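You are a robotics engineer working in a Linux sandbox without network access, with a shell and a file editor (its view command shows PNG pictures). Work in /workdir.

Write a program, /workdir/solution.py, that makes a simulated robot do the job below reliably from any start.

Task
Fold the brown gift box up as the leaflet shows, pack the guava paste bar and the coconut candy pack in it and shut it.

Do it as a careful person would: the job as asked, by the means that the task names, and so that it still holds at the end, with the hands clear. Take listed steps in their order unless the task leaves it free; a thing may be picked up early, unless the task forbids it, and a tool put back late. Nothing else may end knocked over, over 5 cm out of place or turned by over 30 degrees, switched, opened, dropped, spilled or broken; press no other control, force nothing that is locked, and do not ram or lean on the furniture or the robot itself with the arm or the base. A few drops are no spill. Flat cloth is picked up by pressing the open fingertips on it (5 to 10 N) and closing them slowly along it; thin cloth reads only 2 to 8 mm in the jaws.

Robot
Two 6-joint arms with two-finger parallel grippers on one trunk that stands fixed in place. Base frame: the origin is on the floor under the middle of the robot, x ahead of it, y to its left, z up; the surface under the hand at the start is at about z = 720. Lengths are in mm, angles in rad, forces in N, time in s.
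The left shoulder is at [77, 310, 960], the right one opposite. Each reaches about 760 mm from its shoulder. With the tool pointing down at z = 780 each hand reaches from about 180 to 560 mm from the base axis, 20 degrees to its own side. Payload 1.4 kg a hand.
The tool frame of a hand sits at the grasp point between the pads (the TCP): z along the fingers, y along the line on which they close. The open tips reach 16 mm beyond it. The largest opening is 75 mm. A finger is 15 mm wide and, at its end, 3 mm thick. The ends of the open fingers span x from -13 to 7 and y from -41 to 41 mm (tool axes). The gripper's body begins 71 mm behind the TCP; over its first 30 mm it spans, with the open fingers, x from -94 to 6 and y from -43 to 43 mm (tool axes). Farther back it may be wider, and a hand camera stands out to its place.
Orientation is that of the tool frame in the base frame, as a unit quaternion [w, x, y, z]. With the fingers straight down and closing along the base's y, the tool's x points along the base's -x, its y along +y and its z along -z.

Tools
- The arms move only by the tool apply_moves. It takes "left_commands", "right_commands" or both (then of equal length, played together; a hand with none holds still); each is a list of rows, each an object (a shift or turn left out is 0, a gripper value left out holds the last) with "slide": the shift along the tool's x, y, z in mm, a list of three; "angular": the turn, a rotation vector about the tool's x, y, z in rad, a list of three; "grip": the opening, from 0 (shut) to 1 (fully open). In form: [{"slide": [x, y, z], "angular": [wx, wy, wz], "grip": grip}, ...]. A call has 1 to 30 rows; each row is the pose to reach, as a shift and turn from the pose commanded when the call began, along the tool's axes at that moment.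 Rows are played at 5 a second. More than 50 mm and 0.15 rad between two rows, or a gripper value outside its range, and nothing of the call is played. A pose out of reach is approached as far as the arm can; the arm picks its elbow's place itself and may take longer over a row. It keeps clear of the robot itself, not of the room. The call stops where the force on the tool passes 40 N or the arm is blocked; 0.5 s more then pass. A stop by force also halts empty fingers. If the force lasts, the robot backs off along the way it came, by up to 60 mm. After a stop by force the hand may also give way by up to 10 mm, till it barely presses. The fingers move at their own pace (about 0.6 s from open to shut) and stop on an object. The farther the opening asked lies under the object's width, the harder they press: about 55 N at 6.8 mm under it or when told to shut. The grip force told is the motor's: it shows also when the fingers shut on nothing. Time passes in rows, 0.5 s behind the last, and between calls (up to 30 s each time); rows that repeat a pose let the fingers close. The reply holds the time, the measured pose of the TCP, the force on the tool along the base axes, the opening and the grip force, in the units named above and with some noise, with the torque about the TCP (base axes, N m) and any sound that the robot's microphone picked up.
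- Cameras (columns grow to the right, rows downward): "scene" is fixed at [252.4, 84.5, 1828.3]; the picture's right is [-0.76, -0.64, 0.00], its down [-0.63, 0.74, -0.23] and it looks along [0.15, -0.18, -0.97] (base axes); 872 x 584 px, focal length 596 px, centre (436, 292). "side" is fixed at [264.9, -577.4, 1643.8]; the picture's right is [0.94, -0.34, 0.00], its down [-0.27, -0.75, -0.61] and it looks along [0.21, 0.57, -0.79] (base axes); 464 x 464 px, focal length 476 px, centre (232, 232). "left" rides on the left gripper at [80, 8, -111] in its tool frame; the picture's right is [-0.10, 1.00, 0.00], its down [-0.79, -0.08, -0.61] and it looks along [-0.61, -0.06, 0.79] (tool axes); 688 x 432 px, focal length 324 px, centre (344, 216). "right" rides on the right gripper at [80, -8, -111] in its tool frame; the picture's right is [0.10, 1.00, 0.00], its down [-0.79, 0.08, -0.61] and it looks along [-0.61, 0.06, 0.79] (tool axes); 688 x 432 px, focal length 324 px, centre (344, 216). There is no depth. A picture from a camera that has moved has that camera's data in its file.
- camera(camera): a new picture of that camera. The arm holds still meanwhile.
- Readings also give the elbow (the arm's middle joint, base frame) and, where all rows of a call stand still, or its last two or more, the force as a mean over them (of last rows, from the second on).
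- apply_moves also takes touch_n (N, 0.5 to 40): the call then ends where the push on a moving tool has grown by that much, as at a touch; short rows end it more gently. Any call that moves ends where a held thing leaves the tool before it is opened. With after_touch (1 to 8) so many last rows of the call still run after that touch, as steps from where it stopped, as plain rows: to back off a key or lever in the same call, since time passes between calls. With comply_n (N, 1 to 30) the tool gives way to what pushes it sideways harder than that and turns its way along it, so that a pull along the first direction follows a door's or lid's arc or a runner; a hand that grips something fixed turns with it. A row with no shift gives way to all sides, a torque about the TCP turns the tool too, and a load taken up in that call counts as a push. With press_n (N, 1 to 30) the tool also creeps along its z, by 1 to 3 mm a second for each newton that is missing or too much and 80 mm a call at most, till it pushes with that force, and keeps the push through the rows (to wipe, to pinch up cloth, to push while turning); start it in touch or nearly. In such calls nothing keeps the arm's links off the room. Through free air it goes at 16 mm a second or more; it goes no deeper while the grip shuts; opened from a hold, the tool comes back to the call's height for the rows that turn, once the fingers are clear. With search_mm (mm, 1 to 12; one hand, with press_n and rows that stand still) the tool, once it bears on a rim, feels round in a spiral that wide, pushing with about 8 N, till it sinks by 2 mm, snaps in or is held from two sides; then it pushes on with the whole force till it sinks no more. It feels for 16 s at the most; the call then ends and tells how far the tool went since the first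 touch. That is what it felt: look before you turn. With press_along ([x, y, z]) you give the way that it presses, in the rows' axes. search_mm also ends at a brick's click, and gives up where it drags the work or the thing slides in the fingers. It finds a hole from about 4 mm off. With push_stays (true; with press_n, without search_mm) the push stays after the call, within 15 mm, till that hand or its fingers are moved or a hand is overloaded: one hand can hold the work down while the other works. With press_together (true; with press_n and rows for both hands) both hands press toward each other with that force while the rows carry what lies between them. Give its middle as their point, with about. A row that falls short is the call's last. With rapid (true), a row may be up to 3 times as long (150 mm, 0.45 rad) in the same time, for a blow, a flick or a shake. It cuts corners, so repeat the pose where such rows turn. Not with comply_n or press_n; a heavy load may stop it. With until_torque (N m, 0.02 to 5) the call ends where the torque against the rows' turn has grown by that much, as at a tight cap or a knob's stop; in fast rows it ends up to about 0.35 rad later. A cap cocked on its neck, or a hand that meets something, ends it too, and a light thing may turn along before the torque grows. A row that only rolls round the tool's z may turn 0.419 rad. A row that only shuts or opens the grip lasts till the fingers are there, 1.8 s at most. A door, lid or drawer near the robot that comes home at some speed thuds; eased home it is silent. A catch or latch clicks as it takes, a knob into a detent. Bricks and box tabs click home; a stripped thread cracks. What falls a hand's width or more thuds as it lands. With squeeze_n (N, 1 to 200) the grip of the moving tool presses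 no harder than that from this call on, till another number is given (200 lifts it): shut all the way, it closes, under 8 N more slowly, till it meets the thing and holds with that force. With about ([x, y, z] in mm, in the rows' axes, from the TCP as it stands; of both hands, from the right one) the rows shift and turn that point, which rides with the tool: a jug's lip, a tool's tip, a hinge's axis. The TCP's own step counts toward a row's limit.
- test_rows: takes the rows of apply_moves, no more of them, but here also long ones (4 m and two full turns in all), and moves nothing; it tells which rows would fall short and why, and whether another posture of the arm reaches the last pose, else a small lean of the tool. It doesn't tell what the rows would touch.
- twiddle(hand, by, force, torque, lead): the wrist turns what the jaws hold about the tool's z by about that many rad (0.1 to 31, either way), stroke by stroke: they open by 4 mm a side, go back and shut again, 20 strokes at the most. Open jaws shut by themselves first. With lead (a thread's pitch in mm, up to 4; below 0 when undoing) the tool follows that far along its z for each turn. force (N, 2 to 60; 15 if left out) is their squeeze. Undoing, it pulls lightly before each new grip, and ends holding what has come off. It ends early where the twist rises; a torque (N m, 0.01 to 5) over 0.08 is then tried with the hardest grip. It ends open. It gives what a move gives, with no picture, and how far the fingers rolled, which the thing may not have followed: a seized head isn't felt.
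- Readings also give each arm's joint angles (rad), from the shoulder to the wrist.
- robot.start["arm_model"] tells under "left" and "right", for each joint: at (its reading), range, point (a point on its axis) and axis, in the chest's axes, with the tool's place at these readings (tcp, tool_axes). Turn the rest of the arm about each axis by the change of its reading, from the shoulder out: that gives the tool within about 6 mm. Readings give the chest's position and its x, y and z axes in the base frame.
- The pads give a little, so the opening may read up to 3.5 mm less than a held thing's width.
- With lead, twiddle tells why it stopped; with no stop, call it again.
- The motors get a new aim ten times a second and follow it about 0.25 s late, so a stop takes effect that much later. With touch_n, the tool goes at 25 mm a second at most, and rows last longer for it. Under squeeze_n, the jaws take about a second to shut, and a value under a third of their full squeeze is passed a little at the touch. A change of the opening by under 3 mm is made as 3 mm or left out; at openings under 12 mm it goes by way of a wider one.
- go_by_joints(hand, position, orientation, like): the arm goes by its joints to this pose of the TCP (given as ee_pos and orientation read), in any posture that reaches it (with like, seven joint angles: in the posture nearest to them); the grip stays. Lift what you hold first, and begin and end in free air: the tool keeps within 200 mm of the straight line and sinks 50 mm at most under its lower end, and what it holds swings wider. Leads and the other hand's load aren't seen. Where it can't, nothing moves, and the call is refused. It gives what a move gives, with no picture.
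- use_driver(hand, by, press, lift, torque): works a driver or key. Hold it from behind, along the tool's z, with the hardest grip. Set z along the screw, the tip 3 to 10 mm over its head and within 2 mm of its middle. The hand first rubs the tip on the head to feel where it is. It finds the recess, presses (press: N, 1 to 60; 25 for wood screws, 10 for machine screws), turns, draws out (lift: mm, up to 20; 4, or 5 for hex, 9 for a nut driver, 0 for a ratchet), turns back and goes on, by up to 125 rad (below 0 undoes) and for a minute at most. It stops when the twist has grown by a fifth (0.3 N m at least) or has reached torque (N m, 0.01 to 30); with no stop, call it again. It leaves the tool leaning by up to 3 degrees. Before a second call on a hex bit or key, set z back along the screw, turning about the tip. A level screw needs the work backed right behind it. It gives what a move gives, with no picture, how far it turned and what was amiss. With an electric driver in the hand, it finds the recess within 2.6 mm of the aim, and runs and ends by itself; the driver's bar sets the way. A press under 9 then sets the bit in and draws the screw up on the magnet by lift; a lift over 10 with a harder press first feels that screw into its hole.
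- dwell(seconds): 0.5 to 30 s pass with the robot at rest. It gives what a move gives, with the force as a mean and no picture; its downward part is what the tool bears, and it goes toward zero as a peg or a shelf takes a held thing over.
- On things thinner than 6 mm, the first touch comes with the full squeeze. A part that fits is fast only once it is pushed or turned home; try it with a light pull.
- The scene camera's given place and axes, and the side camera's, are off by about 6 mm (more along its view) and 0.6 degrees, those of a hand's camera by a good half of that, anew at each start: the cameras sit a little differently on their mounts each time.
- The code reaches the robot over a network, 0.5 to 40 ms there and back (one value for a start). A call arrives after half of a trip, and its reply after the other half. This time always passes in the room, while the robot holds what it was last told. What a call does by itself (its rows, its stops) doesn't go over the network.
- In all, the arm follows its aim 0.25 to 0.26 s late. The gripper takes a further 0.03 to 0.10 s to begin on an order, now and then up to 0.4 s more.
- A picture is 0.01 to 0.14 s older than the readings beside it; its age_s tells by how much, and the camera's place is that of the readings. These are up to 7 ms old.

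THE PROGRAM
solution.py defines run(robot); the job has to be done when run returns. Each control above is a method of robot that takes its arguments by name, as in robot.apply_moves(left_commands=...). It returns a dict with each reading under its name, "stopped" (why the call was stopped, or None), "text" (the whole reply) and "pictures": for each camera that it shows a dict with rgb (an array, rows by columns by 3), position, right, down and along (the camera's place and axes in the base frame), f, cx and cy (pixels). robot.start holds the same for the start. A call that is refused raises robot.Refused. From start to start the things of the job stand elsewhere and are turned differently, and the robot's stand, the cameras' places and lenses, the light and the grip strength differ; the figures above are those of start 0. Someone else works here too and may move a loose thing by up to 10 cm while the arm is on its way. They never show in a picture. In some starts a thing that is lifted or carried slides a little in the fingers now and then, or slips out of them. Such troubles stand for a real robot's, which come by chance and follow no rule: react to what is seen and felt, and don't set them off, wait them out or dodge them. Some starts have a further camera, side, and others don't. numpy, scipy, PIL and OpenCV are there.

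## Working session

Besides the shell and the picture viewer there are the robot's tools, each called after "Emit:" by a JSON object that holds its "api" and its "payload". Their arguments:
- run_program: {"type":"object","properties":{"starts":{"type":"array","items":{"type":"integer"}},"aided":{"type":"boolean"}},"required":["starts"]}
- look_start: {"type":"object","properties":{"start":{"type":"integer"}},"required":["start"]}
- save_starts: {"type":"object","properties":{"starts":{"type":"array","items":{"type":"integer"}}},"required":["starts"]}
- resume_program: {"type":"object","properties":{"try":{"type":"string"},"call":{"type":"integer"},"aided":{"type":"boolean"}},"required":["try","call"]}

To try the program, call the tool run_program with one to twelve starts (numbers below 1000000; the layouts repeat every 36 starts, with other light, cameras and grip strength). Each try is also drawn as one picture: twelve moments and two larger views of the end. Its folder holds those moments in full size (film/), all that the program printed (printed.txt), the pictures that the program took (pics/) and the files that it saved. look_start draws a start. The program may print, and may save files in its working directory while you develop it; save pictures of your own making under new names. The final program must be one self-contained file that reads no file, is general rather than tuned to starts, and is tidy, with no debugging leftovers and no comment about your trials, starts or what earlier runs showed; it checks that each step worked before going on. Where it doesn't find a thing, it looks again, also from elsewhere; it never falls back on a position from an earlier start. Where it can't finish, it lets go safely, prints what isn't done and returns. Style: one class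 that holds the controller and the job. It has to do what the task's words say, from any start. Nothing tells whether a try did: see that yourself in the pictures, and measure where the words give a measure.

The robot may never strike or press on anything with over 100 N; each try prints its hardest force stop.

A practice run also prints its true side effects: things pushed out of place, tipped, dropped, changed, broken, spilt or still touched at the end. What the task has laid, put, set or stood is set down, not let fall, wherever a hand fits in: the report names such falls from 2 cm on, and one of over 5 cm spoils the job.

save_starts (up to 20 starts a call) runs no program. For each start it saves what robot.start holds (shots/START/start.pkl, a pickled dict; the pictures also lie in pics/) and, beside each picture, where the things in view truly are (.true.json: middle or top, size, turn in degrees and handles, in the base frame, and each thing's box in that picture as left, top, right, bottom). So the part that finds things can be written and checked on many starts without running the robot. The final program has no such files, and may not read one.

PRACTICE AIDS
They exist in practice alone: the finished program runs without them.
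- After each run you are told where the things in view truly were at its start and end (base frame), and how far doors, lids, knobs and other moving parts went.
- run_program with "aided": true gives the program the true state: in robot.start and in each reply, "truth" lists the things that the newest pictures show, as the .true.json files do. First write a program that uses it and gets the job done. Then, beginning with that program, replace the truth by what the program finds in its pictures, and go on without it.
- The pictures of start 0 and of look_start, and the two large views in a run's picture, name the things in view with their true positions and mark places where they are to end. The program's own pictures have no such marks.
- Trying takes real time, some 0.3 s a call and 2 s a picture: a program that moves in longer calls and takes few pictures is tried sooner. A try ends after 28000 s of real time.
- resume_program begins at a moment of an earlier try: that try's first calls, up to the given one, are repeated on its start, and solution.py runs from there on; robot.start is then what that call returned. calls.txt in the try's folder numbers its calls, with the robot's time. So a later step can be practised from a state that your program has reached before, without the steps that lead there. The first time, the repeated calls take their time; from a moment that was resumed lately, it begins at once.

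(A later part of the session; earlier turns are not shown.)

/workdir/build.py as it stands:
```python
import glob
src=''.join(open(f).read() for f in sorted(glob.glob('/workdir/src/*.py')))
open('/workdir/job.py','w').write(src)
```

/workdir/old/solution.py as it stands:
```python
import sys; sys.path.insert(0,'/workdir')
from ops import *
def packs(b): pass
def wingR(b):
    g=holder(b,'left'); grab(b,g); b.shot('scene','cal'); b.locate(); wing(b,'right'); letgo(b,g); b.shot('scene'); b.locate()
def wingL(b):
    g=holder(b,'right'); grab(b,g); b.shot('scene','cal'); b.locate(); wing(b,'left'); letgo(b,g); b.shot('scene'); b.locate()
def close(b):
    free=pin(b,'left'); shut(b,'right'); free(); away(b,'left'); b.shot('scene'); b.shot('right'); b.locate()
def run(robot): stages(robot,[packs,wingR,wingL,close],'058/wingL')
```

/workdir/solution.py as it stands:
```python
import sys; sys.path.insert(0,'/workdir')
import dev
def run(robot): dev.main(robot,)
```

```bash
cd /workdir; cat src/b_arm.py src/f_sides.py src/h_job.py
```

```text
    def __init__(self, robot):
        self.robot = robot
        self.arm, self.mount, self.error, self.q, self.aim_q = {}, {}, {}, {}, {}
        self.reading, self.sent, self.pose, self.aim = {}, {}, {}, {}
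        for hand in HANDS:
            model = robot.start['arm_model'][hand]
            chest = np.array(robot.start['chest position'], float).round()
            tool = np.array(model['tool_axes'], float)
            self.arm[hand] = dict(
                at=np.array(model['at'])[JOINTS], points=np.array(model['point'])[JOINTS] + chest,
                axes=unit(np.array(model['axis'])[JOINTS]),
                tool=frame(axes(tool[2], tool[1]), chest + model['tcp']))
            s = -SIGN[hand]
            along = unit((-0.607, -0.06 * s, 0.792))
            self.mount[hand] = frame(axes(along, cross(along, (-0.099 * s, 0.995, 0))), (80, 8 * s, -111))
            self.error[hand] = np.zeros(18)
        self.width = {hand: OPEN for hand in HANDS}
        self.calibrated = {hand: np.zeros(18) for hand in HANDS}
        self.error.update(scene=np.zeros(6))
        self.sightings = []
        self.box = dict(shape=BOX, pose=on_table(400, 0, 0), angles=dict.fromkeys(BOX['names'][1:], 0.0))
        self.things = {'box': self.box}
        self.table = self.scene = self.lead = self.grasp = None
        self.clicks = 0
        self.begun, self.latched, self.packed, self.parked = set(), [], [], {}
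        self.take(robot.start, reset=True)

    # ---- The arms' geometry. error: 6 joint offsets, a twist of the base, a twist of the camera.

    def chain(self, hand, q, nominal=False):
        """The tool's pose, and a point and the axis of each joint."""
        arm = self.arm[hand]
        pose = np.eye(4) if nominal else twist(self.error[hand][6:12], arm['points'][0])
        rotation, shift = pose[:3, :3], pose[:3, 3]
        points, directions = np.empty((6, 3)), np.empty((6, 3))
        for i, (point, axis) in enumerate(zip(arm['points'], arm['axes'])):
            points[i], directions[i] = rotation @ point + shift, rotation @ axis
            rotation = rotation @ turn(axis * (q[i] - arm['at'][i]))
            shift = points[i] - rotation @ point
        return frame(rotation, shift) @ arm['tool'], points, directions

    def ik(self, hand, pose, q=None, nominal=False):
        """Joint angles for a pose, and their least distance from a limit (below 0: out of reach)."""
        q = np.array(self.aim_q[hand] if q is None else q, float)
        for _ in range(30):
            now, points, directions = self.chain(hand, q, nominal)
            miss = np.r_[pose[:3, 3] - now[:3, 3], 200 * turn_of(pose[:3, :3] @ now[:3, :3].T)]
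            if np.abs(miss).max() < 0.05:
                read = q - self.error[hand][:6]
                return q, min((read - LOWER).min(), (UPPER - read).min())
            jacobian = np.c_[cross(directions, now[:3, 3] - points), 200 * directions]
            step = np.linalg.solve(jacobian @ jacobian.T + 25 * np.eye(6), jacobian @ miss)
            q += step * min(1, 0.4 / np.abs(step).max())
        return q, -1.0

    def posture(self, hand, pose):
        best = self.ik(hand, pose, POSTURES[0])
        return best if best[1] > 0 else max(best, self.ik(hand, pose, POSTURES[1]), key=lambda r: r[1])

    def droop(self, hand, q):
        """How far the true joint angles lie from those that are read."""
        pose, points, directions = self.chain(hand, q, nominal=True)
        centres = np.array([points[0], *(points[1:5] + points[2:6]) / 2, at(pose, (-44, 0, -95))])
        torques = [directions[i] @ cross(LINK_WEIGHT[i:] @ (centres[i:] - points[i]), (0, 0, -1))
                   for i in range(6)]
        return self.error[hand][:6] + SAG * torques

    def true_joints(self, hand, reading):
        guess = np.array(self.last[f'{hand}_joint angles'])[JOINTS]
        q = self.ik(hand, reading, guess, nominal=True)[0]
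        return q + self.droop(hand, q)

    def as_read(self, hand, q):
        read = q - self.droop(hand, q - self.error[hand][:6])
        return self.chain(hand, read, nominal=True)[0]

    def balls(self, hand, q, width):
        """Balls round the hand (first) and the arm."""
        pose, points, _ = self.chain(hand, q)
        parts = [HAND_BALLS] + [FINGER_BALLS * (1, s, 1, 1) + (0, s * width / 2, 0, 0) for s in (1, -1)]
        parts = [np.c_[at(pose, part[:, :3]), part[:, 3]] for part in parts]
        for k, count, radius in ((4, 3, 34), (3, 7, 38), (2, 7, 44)):
            parts.append(np.c_[np.linspace(points[k], points[k - 1], count), np.full(count, radius)])
        return np.vstack(parts)

    def headroom(self, hand, q, width):
        """The hand's least distance from the trunk and the leaflet."""
        balls = self.balls(hand, q, width)[:-14]
        x, y, z, radius = balls.T
        foot, low, high = self.table['leaflet']
        slope = (foot - x) * 0.83 + (z - TABLE) * 0.55
        outside = np.maximum.reduce([slope, low - y, y - high, z - TABLE - 290])
        plate = np.maximum(x - PLATE_FRONT, z - PLATE_TOP)
        return (np.minimum.reduce([np.hypot(x, y) - TRUNK, x - 120, plate, outside]) - radius).min()

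    def clearance(self, hand, q, width):
        """The arm's least distance from anything."""
        balls = self.balls(hand, q, width)
        other = self.balls(OTHER[hand], self.aim_q[OTHER[hand]], self.width[OTHER[hand]])
        gaps = [ball_gap(balls, other), (balls[:, 2] - balls[:, 3]).min() - TABLE, self.headroom(hand, q, width)]
        for thing in self.things.values():
            if not thing.get('held'):
                gaps.append((self.distance(thing, balls[:, :3]) - balls[:, 3]).min())
        return min(gaps)

    def reachable(self, hand, poses, width=OPEN):
        """The poses' worst margin, in mm; 200 mm count as one radian to a joint's limit."""
        worst = np.inf
        for pose in poses:
            q, margin = self.posture(hand, pose)
            if margin < 0:
                return 200 * margin - 100
            worst = min(worst, 200 * margin, self.headroom(hand, q, width))
        return worst

    # ---- Motion. A key is (pose, opening) or (pose, opening, least number of rows).

    def take(self, reply, reset=False):
        self.clicks += 'click' in reply['text']
        if 'left_ee_pos' in reply:
            self.last = reply
            for hand in HANDS:
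                w, *vector = reply[f'{hand}_orientation']
                rotation = turn(2 * np.arctan2(norm(vector), w) * unit(vector))
                self.reading[hand] = frame(rotation, reply[f'{hand}_ee_pos'])
            if reset:
                self.sent = dict(self.reading)
            self.update_poses()
        return reply

    def update_poses(self):
        for hand in HANDS:
            self.q[hand] = self.true_joints(hand, self.reading[hand])
            self.aim_q[hand] = self.true_joints(hand, self.sent[hand])
            self.pose[hand] = self.chain(hand, self.q[hand])[0]
            self.aim[hand] = self.chain(hand, self.aim_q[hand])[0]

    def opening(self, hand):
        return self.last[f'{hand}_width']

    def wait(self, seconds):
        self.take(self.robot.dwell(seconds=seconds))

    def play(self, paths, **options):
        """Plays, for each hand, a list of (pose, opening), one for each row."""
        halts = 0
        while all(paths.values()):
            commands, count = {}, min(30, len(next(iter(paths.values()))))
            for hand, path in paths.items():
                q, origin, rows = self.aim_q[hand], inv(self.sent[hand]), []
                for pose, width in path[:count]:
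                    q = self.ik(hand, pose, q)[0]
                    self.sent[hand] = self.as_read(hand, q)
                    step = origin @ self.sent[hand]
                    rows.append(dict(slide=step[:3, 3].tolist(), angular=turn_of(step[:3, :3]).tolist(),
                                     grip=float(np.clip(width / OPEN, 0, 1))))
                commands[f'{hand}_commands'] = rows
                self.width[hand] = path[count - 1][1]
            idle = {hand: [(self.aim[hand], self.width[hand])] for hand in HANDS if hand not in paths
                    and norm(self.aim[hand][:3, 3] - self.pose[hand][:3, 3]) > 8}
            try:
                reply = self.robot.apply_moves(**commands, **options)
            except self.robot.Refused as refusal:
                for hand in paths:
                    self.sent[hand] = self.as_read(hand, self.aim_q[hand])
                raise Setback(f'a move was refused: {refusal}')
            text, options = reply['text'], {}
            short = re.search(r'out of reach.*?row (\d+)', text)
            freed = re.search(r'stopped in row (\d+).*left the tool', text)
            self.take(reply, reset=bool(reply['stopped'] or short))
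            halts += bool(short) + 0.2 * bool(freed)
            if halts > 3 or reply['stopped'] and not (freed or short):
                raise Setback(f'a move was stopped: {reply["stopped"] or "out of reach"}')
            if short or freed:
                count = int(short[1]) if short else max(1, int(freed[1]) - 1)
            paths = {hand: path[count:] or (path[-1:] if freed else []) for hand, path in paths.items()}
            if (short or freed) and all(paths.values()):
                paths = self.rejoin({**idle, **paths})

    def rejoin(self, rests):
        """Leads the hands from where a stop left them back onto the rest of their paths."""
        lead = max(rows_between(self.aim[hand], rest[0][0], 40, 0.12) for hand, rest in rests.items())
        length = max(map(len, rests.values()))
        return {hand: [(blend(self.aim[hand], rest[0][0], i / lead), rest[0][1]) for i in range(1, lead)]
                + rest + rest[-1:] * (length - len(rest)) for hand, rest in rests.items()}

    def move_hands(self, keys, step=20, **options):
        """Moves the hands in straight lines from key to key, by `step` mm a row at most."""
        paths, poses = {hand: [] for hand in keys}, dict(self.aim)
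        for stage in zip(*keys.values()):
            rows = max(max([rows_between(poses[hand], key[0], step), *key[2:]])
                       for hand, key in zip(keys, stage))
            for hand, (pose, width, *_) in zip(keys, stage):
                paths[hand] += [(blend(poses[hand], pose, (i + 1) / rows), width) for i in range(rows)]
                poses[hand] = pose
        self.play(paths, **options)

    def move(self, hand, *keys, step=20, **options):
        self.move_hands({hand: keys}, step, **options)

    def track(self, hand, *keys, gain=0.6, step=8):
        """Goes from key to key, each time making up for a share of the joints' give so far."""
        for pose, *rest in keys:
            give = gain * (self.aim_q[hand] - self.q[hand])
            self.move(hand, (self.chain(hand, self.ik(hand, pose)[0] + give)[0], *rest), step=step)

    def pushing(self, hand, pose, force, point=TIP):
        """The pose to ask for, so that the hand stands at `pose` and exerts the force there."""
        q = self.ik(hand, pose)[0]
        _, points, directions = self.chain(hand, q)
        return self.chain(hand, q + cross(directions, at(pose, point) - points) @ force / STIFFNESS)[0]

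    def bearing(self, hand, pose, weight, point=TIP):
        return self.pushing(hand, pose, np.array([0, 0, -weight]), point)

    def joint_path(self, hand, postures):
        path = [self.aim_q[hand]]
        for goal in postures:
            start, rows = path[-1], 1 + int(np.abs(goal - path[-1]).max() / 0.25)
            while True:
                part = np.linspace(start, goal, rows + 1)
                poses = [self.chain(hand, q)[0] for q in part]
                if all(rows_between(a, b, 42, 0.13) == 1 for a, b in zip(poses, poses[1:])):
                    break
                rows += 1 + rows // 8
            path += list(part[1:])
        return path

    def route(self, hand, pose, width):
        """A way by the joints through free air, direct or with a detour upward."""
        goal, margin = self.posture(hand, pose)
        if margin < 0:
            raise Setback('a pose is out of reach')
        size = max(width, self.width[hand])
        enough = min(18, *(self.clearance(hand, q, size) - 2 for q in (self.aim_q[hand], goal)))
        here, rest = self.aim[hand], self.rest_pose(hand)
        best = -np.inf, None
        for detour in ([], [raised(pose, 60)], [raised(here, 60)], [raised(here, 70), raised(pose, 70)],
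                       [rest], [raised(here, 70), rest, raised(pose, 70)],
                       [raised(here, 130), raised(pose, 130)]):
            postures = [self.posture(hand, via) for via in detour]
            if all(margin > 0.03 for _, margin in postures):
                path = self.joint_path(hand, [q for q, _ in postures] + [goal])
                room = min(self.clearance(hand, q, size) for q in path)
                if room > best[0]:
                    best = room, path
                if room >= enough:
                    break
        return [(self.chain(hand, q)[0], width) for q in best[1][1:] + [goal]]

    def travel(self, hand, pose, width):
        self.play({hand: self.route(hand, pose, width)})

    def rest_pose(self, hand, wide=False):
        """Beside the work, with the camera on it; `wide`: out of the scene camera's way."""
        s = -SIGN[hand]
        if wide:
            return frame(lean(0, 15), (285, s * 500, 930), TIP)
        return frame(lean(-s * 90, 20, -s * 90), (380, s * 300, 900), TIP)

    def withdraw(self, *hands, wide=False):
        """Takes the hands to their rest poses."""
        routes = {hand: self.route(hand, self.rest_pose(hand, wide), OPEN) for hand in hands
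                  if rows_between(self.aim[hand], self.rest_pose(hand, wide), 15) > 1}
        if routes:
            length = max(map(len, routes.values()))
            self.play({hand: way + way[-1:] * (length - len(way)) for hand, way in routes.items()})


    # ---- The side walls. Each hand works on its own side while the other holds the box.

    def fold_ear(self, hand, name):
        """Sweeps an ear far inward with the shut fingertips, so that it springs back to square."""
        s = SIGN[hand]

        def key(angle, gap=0):
            crease = self.hinge(name, angle)
            point = at(crease, (0, 34, -1.5 - gap))
            point += crease[:3, 0] * (TABLE + 22 - point[2]) / crease[2, 0]
            rotation = self.box['pose'][:3, :3] @ (
                lean(90 + 90 * s, 40) if 'front' in name
                else lean(90 + s * np.interp(angle, (30, 140), (90, 52)), 53, 90 * s))
            normal = crease[:3, 2]
            return frame(rotation, point - normal * (np.abs(normal @ rotation[:, :2]) @ (5.5, 2.6)), TIP), 0

        self.hold_box(OTHER[hand])
        start = min(self.angle(name), 75)
        gap = np.interp(start, (-40, 0), (27, 14))
        self.travel(hand, backed(key(start, gap)[0], 60), 0)
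< truncated lines 290-337 >
...    self.move(hand, *[self.side_key(hand, point, 63, 0, 10, 25)
                          for point in ((150, 15), (145, 7), (100, 7), (100, 20))], step=12)
        wall = 78 if first else 89
        self.work_wall(self.wall_key(wall, height=1.5), self.wall_key(wall, 20, rows=5))
        if first:
            self.move(hand, *map(under, (15, 20, 25, 30, 35, 40, 45, 50, 40, 30, 20, 12)), beside, above, step=10)
            self.expect(**{f'{hand} outer': 17})
            self.work_wall(self.wall_key(90, 20, rows=4))
            self.straighten_back(hand)
            self.travel(hand, above[0], 0)
            self.look_again(hand)
            self.move(hand, beside, under(10), step=15)
        self.move(hand, *[under(angle, np.interp(angle, (30, 75), (0, 60))) for angle in range(15, 90, 5)],
                  self.side_key(hand, self.inner_point(88, 10) + (2, 0), 63, 60), step=8)

    def roll_side(self, hand):
        """The lower finger backs the outer wall while the upper one rolls the inner wall over and in."""

        def rolled(bend):
            upper = self.inner_point(90, bend) + 1.5 * cos_sin(bend) + (0, np.interp(bend, (60, 120), (0, 3)))
            lower = (np.interp(bend, (10, 60, 120, 160), (24, 8, 3, 1.5)), np.interp(bend, (10, 90, 180), (48, 42, 31)))
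            out, up = lower - upper
            return self.side_key(hand, upper, np.degrees(np.arctan2(-up, out)), np.hypot(out, up),
                                 np.interp(bend, (60, 145), (24, 32)), np.interp(bend, (60, 145), (15, 8)), 2)

        self.track(hand, *map(rolled, range(25, 150, 15)), gain=0.5)

    def squeeze_side(self, hand):
        """One finger backs the outer wall's top; the other pushes the inner wall home and strokes it down."""

        def key(height, width, rows=3, tilt=0):
            return self.side_key(hand, (2.5 - width, height), tilt, width, 32, 2, rows)

        def stroke(outward, weight):
            pose = self.side_key(hand, (-8, 20), -6, 14.5, 32, 2)[0]
            force = self.box['pose'][:3, :3] @ (SIGN[hand] * outward, 0, -weight)
            return self.pushing(hand, pose, force), 14.5, 4

        if at(self.aim[hand], TIP)[2] > TABLE + 70:
            self.travel(hand, key(85, 30)[0], 30)
            self.look_again(hand)
            self.track(hand, key(75, 30), gain=0.8)
        self.track(hand, key(24, 30, 4), key(12, 30, 4), gain=0.5)
        self.move(hand, key(12, 26), key(13, 23), key(15, 20), key(17, 17, tilt=-3), step=8)
        clicks = self.clicks
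        for outward in (5, 8):
            if self.clicks == clicks:
                self.track(hand, stroke(0, 0), stroke(0, 0))
                self.move(hand, stroke(outward, 0))
            for weight in (3, 6, 9, 12):
                if self.clicks == clicks and at(self.pose[hand], TIP)[2] > TABLE + 12:
                    self.move(hand, stroke(outward, weight))
        self.move(hand, (self.pose[hand], 14.5, 3), key(20, 30, 4))
        self.move(hand, (raised(self.aim[hand], 75), 30))

    def seat_side(self, hand):
        """Presses on top of the rolled wall, so that its tab goes deep into the floor's slot."""
        s = SIGN[hand]

        def key(height, weight=0, rows=1):
            pose = self.on_box(lean(90 + 72 * s, 72, 90 * s), (72 * s, -2, height))
            return self.bearing(hand, pose, weight, TIP - (0, 0, 8)), 0, rows

        self.travel(hand, key(92)[0], 0)
        self.move(hand, key(76), key(69, rows=2), key(67, 4, 3), key(66, 9, 3), key(66, 14, 3), key(66, 14, 2),
                  key(69, rows=3), key(92), step=15)

    def stands(self, side):
        return self.angle(f'{side} outer') > 80 and self.angle(f'{side} strip') + self.angle(f'{side} inner') > 150

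    def build_side(self, hand):
        creases = {f'{hand} {name}': angle for name, angle in SIDE_CREASES.items()}
        self.hold_box(OTHER[hand])
        self.begun.update(creases)
        clicks = self.clicks
        if not self.stands(hand):
            self.raise_side(hand)
            self.roll_side(hand)
        self.squeeze_side(hand)
        self.expect(**creases)
        self.seat_side(hand)
        self.withdraw(hand)
        if self.clicks > clicks:
            self.latched.append(hand)
            self.expect(back=89, **creases)
        self.observe(hand, unsure=['back', *list(creases)[:3]])

    # ---- The lid.

    def fold_tuck(self, hand):
        """Grips the tuck flap by its faces, and bends the lid back and the flap far over."""
        s = SIGN[hand]

        def key(lid, tuck, width, rows=1, out=0):
            rotation = rz(-58 * s) @ axes((0, -1, 0), (0, 0, s))
            return backed(self.hinge('tuck', tuck, lid=lid) @ frame(rotation, (42 * s, 30, 0), TIP), out), width, rows

        self.hold_box(OTHER[hand])
        self.travel(hand, key(self.angle('lid'), self.angle('tuck'), 40, out=60)[0], 40)
        self.look_again(hand)
        start = np.array([self.angle('lid'), self.angle('tuck')])
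        self.track(hand, key(*start, 40, out=20), key(*start, 40))
        self.move(hand, key(*start, 15, 2), key(*start, 0, 4), squeeze_n=20)
        if self.opening(hand) > 0.8:
            self.move(hand, *[key(*start + share * ((-62, 118) - start), 0, 2)
                              for share in (0.15, 0.3, 0.45, 0.6, 0.8, 1, 1)], step=10)
            self.wait(2)
            self.move(hand, key(-45, 90, 0), key(-32, 68, 0, 3), step=12)
            self.expect(lid=-25, tuck=60)
        unsure = ['lid'] if self.opening(hand) > 0.8 else ['lid', 'tuck']
        self.move(hand, (self.aim[hand], 40, 4), (backed(self.aim[hand], 70), 40), step=12, squeeze_n=200)
        self.withdraw(hand)
        self.observe(hand, unsure=unsure)

    def fold_wing(self, hand):
        """One finger backs the lid while the other sweeps the wing far over."""
        s, name = SIGN[hand], f'{hand} wing'

        def key(out, ahead, width, along=42, force=(0, 0), rows=1):
            lid = self.hinge('lid')
            rotation = self.box['pose'][:3, :3] @ rx(self.angle('lid')) @ lean(90 + 78 * s, 72)
            tip = finger(np.sign(rotation[:, 1] @ lid[:3, 2]), width)
            pose = frame(rotation, at(lid, (s * out, along, ahead)), tip)
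            return self.pushing(hand, pose, lid[:3, :3] @ (s * force[0], 0, force[1]), tip), width, rows

        def swept(angle, effort=1, rows=1):
            radius, lead, gap, along, force = (np.interp(angle, (0, 15, 60, 90, 120, 160), values) for values in (
                (44, 44, 44, 41, 35, 31), (0, 8, 8, 3, 1, 1.5), (16, 16, 16, 12, 6, 2.5), (42, 42, 40, 42, 42, 42),
                (1, 1.5, 3, 3, 2.5, 2)))
            cos, sin = cos_sin(angle)
            ahead = radius * sin + lead
            return key(76.5 + radius * cos, ahead, ahead + gap, along, effort * force * np.array([-sin, max(cos, 0)]), rows)

        self.hold_box(OTHER[hand])
        self.travel(hand, key(165, -14, 6, 70)[0], 6)
        self.look_again(hand)
        self.track(hand, key(140, -14, 6), key(121, -14, 6), gain=0.7)
        self.track(hand, *map(swept, (0, 15, 30, 45, 60, 75, 90, 105, 120, 140)), swept(152, rows=2),
                   swept(158, rows=3), gain=0.3)
        self.wait(3)
        self.move(hand, *[swept(angle, 0) for angle in (140, 120, 105, 90)], key(100, 41, 53), key(150, 41, 53, 75),
                  step=10)
        self.expect(**{name: 92})
        self.withdraw(hand)
        self.observe(hand, unsure=['lid', name])

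    def lid_rotation(self, hand, pitch):
        return self.box['pose'][:3, :3] @ rx(pitch) @ lean(90 + 90 * SIGN[hand], np.interp(pitch, (10, 40), (32, 18)))

    def lid_key(self, hand, lid, force=1.5, height=0, width=70, pitch=10):
        """The rear fingertip on the lid's outside."""
        s = SIGN[hand]
        crease, tip = self.hinge('lid', lid), finger(-s, width)
        pose = frame(self.lid_rotation(hand, pitch), at(crease, (10 * s, 70, -3.5)) + (0, 0, height), tip)
        return self.pushing(hand, pose, force * crease[:3, 2], tip), width, 2

    def tuck_in(self, hand):
        """Leads the lid down by the tuck flap, and pinches the flap in behind the front wall."""
        s, helper = SIGN[hand], OTHER[hand]

        def pin(height, weight=0, rows=1):
            pose = self.on_box(lean(90 - 85 * s, 56), (-85.5 * s, -26, height), (5, 0, 15))
            return self.bearing(helper, pose, weight), 30, rows

        def on_tuck(lid, tuck, radius, width, pitch, height=0, force=(0, 0), rows=1):
            point = at(self.hinge('tuck', tuck, lid=lid), (10 * s, radius, -1.5)) + (0, 0, height)
            pose = frame(self.lid_rotation(hand, pitch), point, finger(s, width))
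            return self.pushing(hand, pose, self.hinge('lid', lid)[:3, :3] @ (0, -force[0], force[1])), width, rows

        def pinched(lid, tuck, radius, gap=0):
            pose = inv(self.hinge('lid', lid)) @ on_tuck(lid, tuck, radius, 0, lid - 18)[0]
            width = min((at(pose, TIP)[2] + 3) / abs(pose[2, 1]) + gap, 72)
            return on_tuck(lid, tuck, radius, width, lid - 18, force=(2, 1), rows=2)

        self.release_box()
        self.travel(helper, pin(110)[0], 30)
        self.look_again(helper)
        self.track(helper, pin(80), pin(70), gain=0.8)
        self.move(helper, pin(65, rows=2), pin(64, 14, 4))
        self.travel(hand, on_tuck(self.angle('lid'), self.angle('tuck') - 5, 36, 72, 18, 40)[0], 72)
        self.look_again(hand)
        lid, tuck = self.angle('lid'), self.angle('tuck')
        stages = [*np.linspace((min(lid, 10), tuck + 5, 36, 72, 18), (10, 80, 36, 72, 8), 4)[1:],
                  (20, 84, 38, 72, 8), (30, 90, 38, 60, 12)]
        self.track(hand, on_tuck(lid, tuck, 36, 72, 18, 8), *[on_tuck(*stage) for stage in stages if stage[0] > lid],
                   pinched(38, 100, 38, 6), pinched(44, 120, 38), pinched(52, 124, 37), pinched(58, 122, 36),
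                   pinched(64, 118, 34), gain=0.5)
        self.track(hand, self.lid_key(hand, 66, width=42, pitch=38), self.lid_key(hand, 68, width=55, pitch=24),
                   self.lid_key(hand, 70), gain=0.3)
        self.move(helper, pin(66, rows=3), (raised(backed(pin(66)[0], 50), 20), 30))

    def shut_lid(self, hand):
        """Presses the lid home; first tucks its flap in, unless that is done."""
        self.begun.add('lid')
        if self.angle('lid') > 68:
            self.travel(hand, self.lid_key(hand, self.angle('lid'), 0, 50)[0], 70)
            self.look_again(hand)
        else:
            self.tuck_in(hand)
        self.track(hand, self.lid_key(hand, 80), self.lid_key(hand, 88), gain=0.4)
        self.move(hand, self.lid_key(hand, 90, 4), self.lid_key(hand, 90, 8), self.lid_key(hand, 90, 8), step=8)
        self.wait(3)
        self.move(hand, *[self.lid_key(hand, 90, 0, height) for height in (0, 30, 90)], step=10)
        self.expect(lid=89, tuck=90)
        self.withdraw(*HANDS)
        self.observe(*HANDS, unsure=['lid', 'tuck'])

    # ---- The job.

    def back_off(self):
        """After a setback: sets down or lets go of all but the box's wall, and takes the free hands away."""
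        for name in PACKS:
            if self.in_fingers(name):
                self.put_back(name)
            elif self.things.get(name, {}).get('held'):
                del self.things[name]
        if self.grasp and not 0.8 < self.opening(self.holder()) < 5:
            self.grasp = None
        hands = [hand for hand in HANDS if hand != self.holder()]
        for hand in hands:
            if self.clearance(hand, self.q[hand], self.opening(hand)) < 25:
                width = min(self.opening(hand) + 12, OPEN) if self.opening(hand) > 0.8 else 0
                pose = self.pose[hand]
                ways = backed(pose, 70), raised(backed(pose, 35), 50), raised(pose, 70)
                away = next((way for way in ways if self.ik(hand, way)[1] > 0.03), ways[-1])
                self.move(hand, (pose, width, 4), (away, width), squeeze_n=200)
        self.withdraw(*hands)
        self.observe(*hands if self.sightings else (), unsure=list(self.box['angles']) if self.lead else ())

    def recover(self):
        for _ in range(3):
            try:
                return self.back_off()
            except Setback as setback:
                print(f'The hands are not clear yet: {setback}.')

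    def until(self, aim, done, step, *arguments, tries=3, tidy=True):
        """Repeats a step till its aim is seen to be reached."""
        for _ in range(tries):
            if done():
                return
            try:
                if tidy:
                    self.make_room()
                if not done():
                    step(*arguments)
            except Setback as setback:
                print(f'Trying again to {aim}: {setback}.')
                self.recover()
        if not done():
            raise RuntimeError(f'could not {aim}')

    def fold(self, name, least, step, *arguments, tries=4):
        self.begun.add(name)
        self.until(f'fold the {name} panel', lambda: self.angle(name) > least, step, *arguments, tries=tries)

    def place_blank(self, distance=20, angle=8):
        self.until('turn the blank', lambda: self.lies_at(self.flat_place(), distance, angle), self.stroke, tries=9)

    def on_flat(self, step, *arguments):
        self.place_blank()
        step(*arguments)

    def work(self):
        self.until('find the blank', lambda: self.sightings, self.explore, tidy=False)
        self.lead = self.lead or ('right' if self.box['pose'][0, 0] < 0 else 'left')
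        lead, second = self.lead, OTHER[self.lead]
        self.place_blank(14, 6)
        self.until('calibrate the arms', lambda: len(self.sightings) > 1, self.calibrate, FINE_LEANS)
        self.fold('front', 16, self.on_flat, self.pinch_up, 'front', tries=7)
        self.fold('tuck', 11, self.on_flat, self.pinch_up, 'tuck', tries=7)
        self.fold('back', 68, self.on_flat, self.raise_back)
        for hand in (lead, second):
            for ear in (f'{hand} back ear', f'{hand} front ear'):
                self.fold(ear, 74, self.fold_ear, hand, ear)
            self.until(f'lock the {hand} side wall', lambda: hand in self.latched, self.build_side, hand)
        self.fold('tuck', 45, self.fold_tuck, second)
        for name in PACKS:
            self.until(f'pack the {name}', lambda: name in self.packed, self.pack, name, tries=4)
        for hand in ('right', 'left'):
            self.fold(f'{hand} wing', 84, self.fold_wing, hand)
        self.until('shut the lid', lambda: self.angle('lid') > 87, self.shut_lid, 'right', tries=4)

    def run(self):
        try:
            self.work()
            print('The box is folded, packed and shut.')
        except (RuntimeError, Setback) as trouble:
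            print(f'Not done: {trouble}.')
            self.let_go()

    def let_go(self):
        try:
            self.release_box()
        except Setback:
            self.grasp = None
        self.recover()


def run(robot):
    GiftBoxJob(robot).run()
```

```bash
cd /workdir; cat dev.py go.sh lg.sh tr.sh; ./lg.sh 086_start66 100 260 | cut -c1-200
```

```text
import sys,os,glob,pickle,time,copy,traceback,importlib
import numpy as np
import job
from job import *
np.set_printoptions(precision=1,suppress=True,linewidth=200)
TR={'front wall':'front','back wall':'back','lid':'lid','tuck flap':'tuck'}
for w in HANDS:
    TR.update({w+' outer wall':w+' outer',w+' wall top':w+' strip',w+' inner wall':w+' inner',w+' front ear':w+' front ear',w+' back ear':w+' back ear',w+' lid wing':w+' wing'})
def short(n): return n.replace('left ','L').replace('right ','R').replace('front ear','fe').replace('back ear','be')
def true_box(T):
    b=T['box']; a=[]; w=[]
    for n,t in T.items():
        if n in TR and BOX['panels'][TR[n]][0]=='floor' and not t.get('old'): a.append(BOX['panels'][TR[n]][1]); w.append(t['pivot'][:2])
    yaw=b['yaw']
    if not a: a=[(0,0)]; w=[b['centre'][:2]]
    a=np.array(a,float); w=np.array(w,float)
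    if len(a)>2:
        za=(a-a.mean(0))@[1,1j]; zw=(w-w.mean(0))@[1,1j]; yaw=np.degrees(np.angle((zw*za.conj()).sum()))
    c=w.mean(0)-rz(yaw)[:2,:2]@a.mean(0)
    return on_table(*c,yaw),{TR[n]:t['now'] for n,t in T.items() if n in TR and not t.get('old')}
class Proxy:
    def __init__(s,robot,start=None,n=0,T=None):
        s.r=robot; s.n=n; s.start=start or robot.start; s.Refused=robot.Refused; s.T=T or {}; s.t=0; s.say=print; s.harvest(robot.start); s.hook=None
    def harvest(s,r):
        if r.get('truth'):
            for t in s.T.values(): t['old']=True
            for t in r['truth']: s.T[t['name'].replace('brown gift box','box').replace('box ','')]=dict(t)
        s.t=r.get('time',s.t)
    def __getattr__(s,name):
        def call(**k):
            s.n+=1; r=getattr(s.r,name)(**k); s.harvest(r)
            extra=[l for l in r['text'].split('\n') if not l.startswith(('left_','right_','time','chest','left joints','right joints','stops so'))]
            if extra and name!='camera': s.say('   !!',[e[:150] for e in extra])
            if s.hook: s.hook(name,r)
            return r
        return call
class Stop(Exception): pass
NEW=dict(begun=set(BOX['names'])-{'lid'})
SKIP=('A0','robot','log','scene','o','depth','index','skip','raw')
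class Dev(GiftBoxJob):
    def __init__(s,robot,resume=None,**o):
        s.log=open('log.txt','w'); s.o=o; s.depth=0; s.index=0; s.skip=0; s.raw=[]; os.makedirs('rec',exist_ok=True)
        if robot.start.get('time',0)>0.5:
            S=os.path.basename(os.getcwd()).split('_')[1]; ck=None
            for f in sorted(glob.glob('/workdir/runs/*_%s/rec/ck*.pkl'%S))[::-1]:
                if int(os.path.basename(os.path.dirname(os.path.dirname(f)))[:3])<60: continue
                if resume and ('/%03d_'%resume) not in f: continue
                c=pickle.load(open(f,'rb')); L=c['state']['last']
                if abs(L['time']-robot.start['time'])<0.25 and all(np.abs(np.subtract(L[h+'_ee_pos'],robot.start[h+'_ee_pos'])).max()<1 for h in HANDS): ck=c; break
            print(f,file=s.log)
            s.robot=Proxy(robot,ck['start'],int(os.path.basename(f)[2:-4]),ck['T']); s.__dict__.update(ck['state']); s.skip=ck['index']
            for t in [s.box,*s.things.values(),*([s.grasp['box']] if s.grasp else [])]: t['shape']=SHAPES[t['shape']] if isinstance(t['shape'],str) else t['shape']
            for k,v in NEW.items(): s.__dict__.setdefault(k,copy.deepcopy(v))
            s.robot.say=s.say; s.scene=ck['scene'] and s.prepare('scene',ck['scene']); s.rawscene=ck['scene']
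        else:
            p=Proxy(robot); p.say=s.say; s.rawscene=None; super().__init__(p)
    def loud(s):
        st=[f.name for f in traceback.extract_stack() if f.filename.endswith('job.py')]
        return any(w in st for w in s.o.get('verbose',()))
    def play(s,paths,**k):
        if not s.loud() or any(f.name in ('travel','withdraw','hold_box','release_box') for f in traceback.extract_stack()): return super().play(paths,**k)
        n=s.o.get('split',30); L=len(next(iter(paths.values())))
        for i in range(0,L,n):
            super().play({h:p[i:i+n] for h,p in paths.items()},**k); k={}; s.trace(paths)
    def trace(s,hands):
        Bi=inv(s.box['pose']); txt=''
        for h in hands: txt+=f" {h[0]}{at(Bi,at(s.pose[h],TIP))} lag{Bi[:3,:3]@(at(s.aim[h],TIP)-at(s.pose[h],TIP))} w{s.opening(h):.1f}"
        if 'box' in s.robot.T:
            B,A=true_box(s.robot.T); o=s.__dict__.get('A0',{}); s.A0={**o,**A}
            txt+=''.join(f' {k[0]}{at(inv(B),s.robot.T[k]["centre"])}' for k in PACKS if s.o.get('tp') and k in s.robot.T and not s.robot.T[k].get('old'))+f" box{place_of(B)} t{s.robot.T['box']['tilt']:.0f} "+' '.join(f'{short(k)}={v:.0f}' for k,v in A.items() if abs(v-o.get(k,0))>0.9)
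            for k,v in A.items():
                if abs(v-o.get(k,0))<=0.9: s.A0[k]=o.get(k,0)
        s.say('    .',s.where().split('/')[-1],txt)
        for cam in s.o.get('shots',()):
            pic=s.robot.r.camera(camera=cam)['pictures'][cam]; s.robot.n+=1
    def say(s,*a): print(f'{s.robot.n:3d} {s.robot.t:4.0f}',*a,file=s.log,flush=True)
    def where(s):
        st=[f.name for f in traceback.extract_stack() if f.filename.endswith('job.py')]
        return '/'.join([x for x in st if x not in('run','work','until','fold','play','move','move_hands','on_flat','<lambda>','track','make_room','observe','view','<listcomp>')][-3:])
    def state(s): return copy.deepcopy({k:v for k,v in s.__dict__.items() if k not in SKIP+('rawscene',)})
    def until(s,aim,done,step,*a,**k):
        top=s.depth==0
        if top:
            s.index+=1
            if s.index<s.skip: return
        def wrapped(*a):
            s.say('  '*(s.depth-1)+'## '+aim,'cpu %.0f'%time.process_time())
            s.o['tries']=s.o.get('tries',999)-1
            if s.o['tries']<0: raise Stop
            try: step(*a)
            except Setback as e: s.say('   SETBACK',e,'in',[f.name for f in traceback.extract_tb(e.__traceback__)][1:]); raise
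        if top and not done():
            pickle.dump(dict(state=s.state(),start={k:v for k,v in s.robot.start.items() if k!='truth'},T=s.robot.T,index=s.index,scene=s.rawscene),open('rec/ck%d.pkl'%s.robot.n,'wb')); s.say('ck',s.robot.n)
            if s.o.get('stop') and s.o['stop'] in aim: raise Stop
            s.o['count']=s.o.get('count',99)-1
            if s.o['count']<0: raise Stop
        s.depth+=1
        try: super().until(aim,done,wrapped,*a,**k)
        finally: s.depth-=1
    def view(s,camera):
        pic=s.take(s.robot.camera(camera=camera))['pictures'][camera]; s.raw.append((camera,pic))
        if camera=='scene': s.rawscene=pic
        return s.prepare(camera,pic)
    def fit_box(s,views,*a,**k):
        rec=dict(state=s.state(),pics=s.raw[-len(views):],args=a,T=copy.deepcopy(s.robot.T),where=s.where()); s.raw=[]
        pickle.dump(rec,open('rec/obs%03d.pkl'%s.robot.n,'wb'))
        tips={h:at(s.pose[h],TIP) for h in HANDS}; t=time.process_time()
        super().fit_box(views,*a,**k)
        Bi=s.box['pose'][:3,:3].T
        txt=' '.join(f"{v['camera'][0]}{Bi@(at(s.pose[v['camera']],TIP)-tips[v['camera']])}" for v in views[1:] if v['camera'] in HANDS)
        if 'box' in s.robot.T:
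            B,A=true_box(s.robot.T); e=place_of(s.box['pose'])-place_of(B); e[2]=wrap(e[2])
            txt+=f' err{e} '+' '.join(f'{short(k)}={v:.0f}'+(f'({s.angle(k)-v:+.0f})' if abs(s.angle(k)-v)>2.5 else '') for k,v in A.items() if abs(v)>3 or abs(s.angle(k)-v)>3)
            if s.o.get('override'):
                bad={k:v for k,v in A.items() if abs(s.angle(k)-v)>s.o['override']}
                if bad: s.expect(**bad); txt+=' OVERRIDE'
        s.say('  obs',s.where(),place_of(s.box['pose']),txt)
    def sighting(s,view):
        pickle.dump(dict(state=s.state(),pics=s.raw[-1:] or [('scene',s.rawscene)],T=copy.deepcopy(s.robot.T)),open('rec/sight%03d.pkl'%s.robot.n,'wb'))
        r=super().sighting(view)
        if r is None: s.say('   no sighting',view['camera'])
        return r
    def find_fingertips(s,hand,views):
        m=s.mount[hand][:3,3].copy(); super().find_fingertips(hand,views); s.say('   tips',hand,m-s.mount[hand][:3,3])
    def adjust(s):
        t=time.process_time(); super().adjust()
        out=[]
        for g in s.sightings[-1][1]:
            c=g['camera']; pose=s.camera_pose(c,s.chain(c,g['joints']+s.error[c][:6])[0] if c in HANDS else g['given']); seen=s.box['pose']@g['seen']
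            out.append('%s%.1f'%(c[0],norm(at(pose,FOCUS)-at(seen,FOCUS))))
        s.say('   adjust %.0fs'%(time.process_time()-t),*out)
        for h in HANDS: e=s.error[h]; s.say('   ',h,np.degrees(e[:6]),e[6:9],np.degrees(e[9:12]),e[12:15],np.degrees(e[15:]))
        if 'box' in s.robot.T: s.say('    box err',place_of(inv(true_box(s.robot.T)[0])@s.box['pose']),'scene',s.error['scene'][:3],np.degrees(s.error['scene'][3:]))
    def survey(s,v): super().survey(v); s.sightings and s.say('   table',{k:np.round(v).tolist() for k,v in s.table.items()})
    def spot_pack(s,name,view,*a,**k):
        p,score=super().spot_pack(name,view,*a,**k); t=s.robot.T.get(name); txt=''
        if view['camera']!='scene': pickle.dump(dict(state=s.state(),pics=s.raw[-1:],name=name,args=a,T=copy.deepcopy(s.robot.T)),open('rec/pack%03d.pkl'%s.robot.n,'wb'))
        if t: e=place_of(p['pose'])-(*t['centre'][:2],t['yaw']); e[2]=(e[2]+90)%180-90; txt=f'err{e}'+' old'*bool(t.get('old'))
        if view['camera']!='scene' or s.o.get('packs') or (score>.62 and t and norm(e[:2])>20): s.say('   pack',name[:5],view['camera'],'%.2f'%score,place_of(p['pose']),txt)
        return p,score
def main(robot,cls=Dev,**o):
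    j=cls(robot,**o)
    try: j.run()
    except Stop: pass
    except Exception: j.say([l.strip() for l in traceback.format_exc().split('\n') if 'File' in l][-4:],traceback.format_exc().split('\n')[-2]); print('EXCEPTION')
    j.say('END cpu %.0f'%time.process_time())
def load(f,cls=GiftBoxJob):
    r=pickle.load(open(f,'rb')); j=cls.__new__(cls); j.__dict__.update({**copy.deepcopy(NEW),**r["state"]}); return j,[j.prepare(*p) for p in r['pics']],r
#!/bin/bash
cd /workdir; python build.py; cat > solution.py <<EOT
import sys; sys.path.insert(0,'/workdir')
import dev
def run(robot): dev.main(robot,$1)
EOT
#!/bin/bash
# lg.sh RUN from to
awk -v a=$2 -v b=${3:-9999} '$1+0>=a && $1+0<=b' /workdir/runs/$1/log.txt | sed 's/ box\[[^]]*\] t[0-9]*//; s/  */ /g; s/stopped in row.*left the tool.*/freed/; s/\[ /[/g; s/^ *\([0-9]*\) [0-9]* /\1 /; s/ cpu [0-9]*//' | grep -v " ck " | cut -c1-${W:-200}
#!/bin/bash
d=$(ls -d /workdir/runs/* | tail -1); grep -v "^/workdir" $d/log.txt | sed 's/ box\[[^]]*\] t[0-9]*//; s/  */ /g; s/stopped in row.*left the tool.*/freed/; s/\[ /[/g; s/^ *\([0-9]*\) [0-9]* /\1 /' | cut -c1-${W:-170} | tail -${1:-40}
119 obs calibrate [382.2 -9.8 -4.6] err[-5.8 -4.8 -0.6] 
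119 adjust 1s l1.8 l1.4 l1.6 l1.4 l0.7 l0.6 l2.7 r1.6 r1.5 r2.5 r1.4 r1.3 r0.5 r1.6 s4.5
119 left [0.3 -0.1 -0.4 -2.4 -1.7 -3.9] [-6.2 -0. -0.2] [0.2 -0.7 -0. ] [-0.1 0.1 -0.2] [0.2 -0.3 0. ]
119 right [-1.2 -0.2 -0.4 2.7 -0.5 2.7] [4.5 0.8 -4.9] [-0.1 -0.7 -0.2] [-0.2 -0.1 -0.1] [-0. -0. 0.2]
119 box err [-4.4 -4.3 -0.8] scene [2.6 -0.4 6.1] [0.5 0.1 0.8]
119 ## fold the front panel
123 obs pinch_up/look_again [383.5 -9. -4.8] l[-0.4 0.2 0.6] err[-4.3 -3.8 -0.9] 
133 obs pinch_up [385.6 2.1 -5.7] l[1.3 2.2 1.4] r[0.3 -0.2 0.1] err[-4.4 -3.8 -1.1] 
133 ## fold the front panel
137 obs pinch_up/look_again [385.7 2.1 -5.6] l[-0.8 -0.1 0.4] err[-4.3 -3.9 -1.1] 
147 obs pinch_up [388.7 11.9 -6.1] l[1.1 2.3 1.7] r[0.2 -0.1 0.1] err[-4.4 -4. -0.9] 
147 ## fold the front panel
147 ## turn the blank
150 obs place_blank/stroke/look_again [388.2 11.7 -6.3] err[-4.8 -4.3 -1. ] 
157 obs place_blank/stroke [385.3 -3.6 -1.8] err[-4.7 -3.9 -1.1] 
161 obs pinch_up/look_again [385.4 -3.5 -1.8] l[-0.9 -0.2 0.6] err[-4.6 -3.8 -1. ] 
171 obs pinch_up [388.6 8. -2.4] l[1. 2.2 1.7] r[0.3 0. -0. ] err[-4.4 -4.4 -1.4] 
171 ## fold the front panel
175 obs pinch_up/look_again [388.7 8.2 -2.4] l[-1.2 -0.1 0.5] err[-4.3 -4.1 -1.1] 
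185 obs pinch_up [390.1 16.4 -3. ] l[0.9 2.2 1.9] r[0.3 0.1 0.1] err[-4.2 -4.1 -1.4] 
185 ## fold the front panel
185 ## turn the blank
188 obs place_blank/stroke/look_again [389.7 16.2 -3.1] err[-4.8 -4.3 -1.5] 
195 obs place_blank/stroke [384.6 -4. -1.2] err[-4.4 -3.8 -1.2] 
199 obs pinch_up/look_again [384.6 -3.9 -1.2] l[-1. 0. 0.3] err[-4.4 -3.6 -1.2] 
209 obs pinch_up [387. 6.9 -1.7] l[1.3 2.1 1.5] r[0.3 0.1 -0.1] err[-4.5 -3.9 -1. ] 
209 ## fold the front panel
213 obs pinch_up/look_again [387.1 7.1 -1.6] l[-0.8 0.1 0.5] err[-4.4 -3.7 -1. ] 
223 obs pinch_up [390.4 15.4 -1.9] l[1.2 2.2 1.8] r[0.4 0.1 -0. ] err[-3.9 -4.2 -1.1] 
223 ## fold the front panel
223 ## turn the blank
226 obs place_blank/stroke/look_again [390.1 15.2 -2. ] err[-4.4 -4.3 -1.1] 
233 obs place_blank/stroke [385.5 -3.1 -0.8] err[-4.5 -3.6 -1.1] 
237 obs pinch_up/look_again [385.6 -2.9 -0.8] l[-0.8 0.2 0.3] err[-4.4 -3.4 -1. ] 
247 obs pinch_up [386.7 8.2 -1.7] l[1.4 2.1 1.6] r[0.3 0.1 -0. ] err[-4.3 -4.1 -1. ] 
250 obs let_go/recover/back_off [386.8 8.3 -1.7] l[1.2 1.6 1.3] r[0.1 -1.2 -0.6] err[-4.2 -4. -0.9] 
250 END
```

```bash
cd /workdir; ./go.sh "verbose=('pinch_up',),split=2,tries=1"
```

```text
(no output)
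```

Emit:
{"api": "resume_program", "payload": {"try": "086_start66", "call": 119, "aided": true}}

```text
start 66: the program ran to its end; ended at 210 s after 45 calls; force stops 0; side effects: none; picture: runs/087_start66/film.png
truly, at the start (base frame, mm): brown gift box middle [365.0, -94.0, 721.0], turned -67.0 degrees; guava paste bar middle [328.0, 270.0, 730.0], turned -51.0 degrees; brown gift box inside top [369.0, -92.0, 723.0], turned -67.0 degrees; coconut candy pack middle [525.0, -447.0, 729.0], turned 151.0 degrees; brown gift box right front ear middle [333.0, -225.0, 721.0], turned to -0.0 degrees (shut 90.0, open 0.0); brown gift box right outer wall middle [412.0, -204.0, 721.0], turned to -0.0 degrees (shut 90.0, open 0.0); brown gift box right wall top middle [426.0, -236.0, 721.0], turned to -0.0 degrees (shut 90.0, open 0.0); brown gift box front wall middle [289.0, -126.0, 721.0], turned to 0.0 degrees (shut 90.0, open 0.0); brown gift box left wall top middle [304.0, 49.0, 721.0], turned to -0.0 degrees (shut 90.0, open 0.0); brown gift box left inner wall middle [291.0, 80.0, 721.0], turned to -0.0 degrees (shut 90.0, open 0.0); brown gift box right inner wall middle [440.0, -267.0, 721.0], turned to -0.0 degrees (shut 90.0, open 0.0); brown gift box left outer wall middle [318.0, 17.0, 721.0], turned to -0.0 degrees (shut 90.0, open 0.0); brown gift box left front ear middle [248.0, -27.0, 721.0], turned to -0.0 degrees (shut 90.0, open 0.0); brown gift box right back ear middle [482.0, -160.0, 721.0], turned to 0.0 degrees (shut 90.0, open 0.0); brown gift box left back ear middle [398.0, 37.0, 721.0], turned to 0.0 degrees (shut 90.0, open 0.0); brown gift box back wall middle [442.0, -61.0, 721.0], turned to -0.0 degrees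 (shut 90.0, open 0.0)
truly, at the end (base frame, mm): brown gift box middle [388.0, 0.0, 722.0], turned -4.0 degrees; guava paste bar middle [344.0, 475.0, 730.0], turned 1.0 degrees; brown gift box inside top [389.0, 4.0, 723.0], turned -4.0 degrees; coconut candy pack middle [525.0, -447.0, 729.0], turned 151.0 degrees; brown gift box tuck flap middle [406.0, 241.0, 721.0], turned to 0.0 degrees (shut 90.0, open 0.0); brown gift box lid middle [400.0, 164.0, 722.0], turned to -0.0 degrees (shut 90.0, open 0.0); brown gift box left lid wing middle [300.0, 171.0, 722.0], turned to 0.0 degrees (shut 90.0, open 0.0); brown gift box right lid wing middle [500.0, 156.0, 722.0], turned to 0.0 degrees (shut 90.0, open 0.0); brown gift box back wall middle [394.0, 83.0, 722.0], turned to -0.0 degrees (shut 90.0, open 0.0); brown gift box left back ear middle [287.0, 89.0, 722.0], turned to 0.0 degrees (shut 90.0, open 0.0); brown gift box right back ear middle [502.0, 73.0, 722.0], turned to 0.0 degrees (shut 90.0, open 0.0); brown gift box left outer wall middle [269.0, 8.0, 722.0], turned to 0.1 degrees (shut 90.0, open 0.0); brown gift box left wall top middle [234.0, 11.0, 722.0], turned to 0.0 degrees (shut 90.0, open 0.0); brown gift box right outer wall middle [508.0, -9.0, 722.0], turned to 0.0 degrees (shut 90.0, open 0.0); brown gift box left inner wall middle [200.0, 13.0, 722.0], turned to 0.0 degrees (shut 90.0, open 0.0); brown gift box right wall top middle [543.0, -12.0, 722.0], turned to -0.0 degrees (shut 90.0, open 0.0)
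truly, parts that move: brown gift box right front ear turns from 90 (shut) to 0 (open) degrees: -0 at the start, -0 to 0.1 on the way, 0.1 at the end; brown gift box right outer wall turns from 90 (shut) to 0 (open) degrees: -0 at the start, -0 to 0.1 on the way, 0 at the end; brown gift box right wall top turns from 90 (shut) to 0 (open) degrees: -0 at the start, -0 to -0 on the way, -0 at the end; brown gift box front wall turns from 90 (shut) to 0 (open) degrees: 0 at the start, 0 to 13.6 on the way, 0 at the end; brown gift box left wall top turns from 90 (shut) to 0 (open) degrees: -0 at the start, -0 to -0 on the way, 0 at the end; brown gift box left inner wall turns from 90 (shut) to 0 (open) degrees: -0 at the start, -0 to -0 on the way, 0 at the end; brown gift box right inner wall turns from 90 (shut) to 0 (open) degrees: -0 at the start, -0 to -0 on the way, -0 at the end; brown gift box left outer wall turns from 90 (shut) to 0 (open) degrees: -0 at the start, -0 to 0.2 on the way, 0.1 at the end
```

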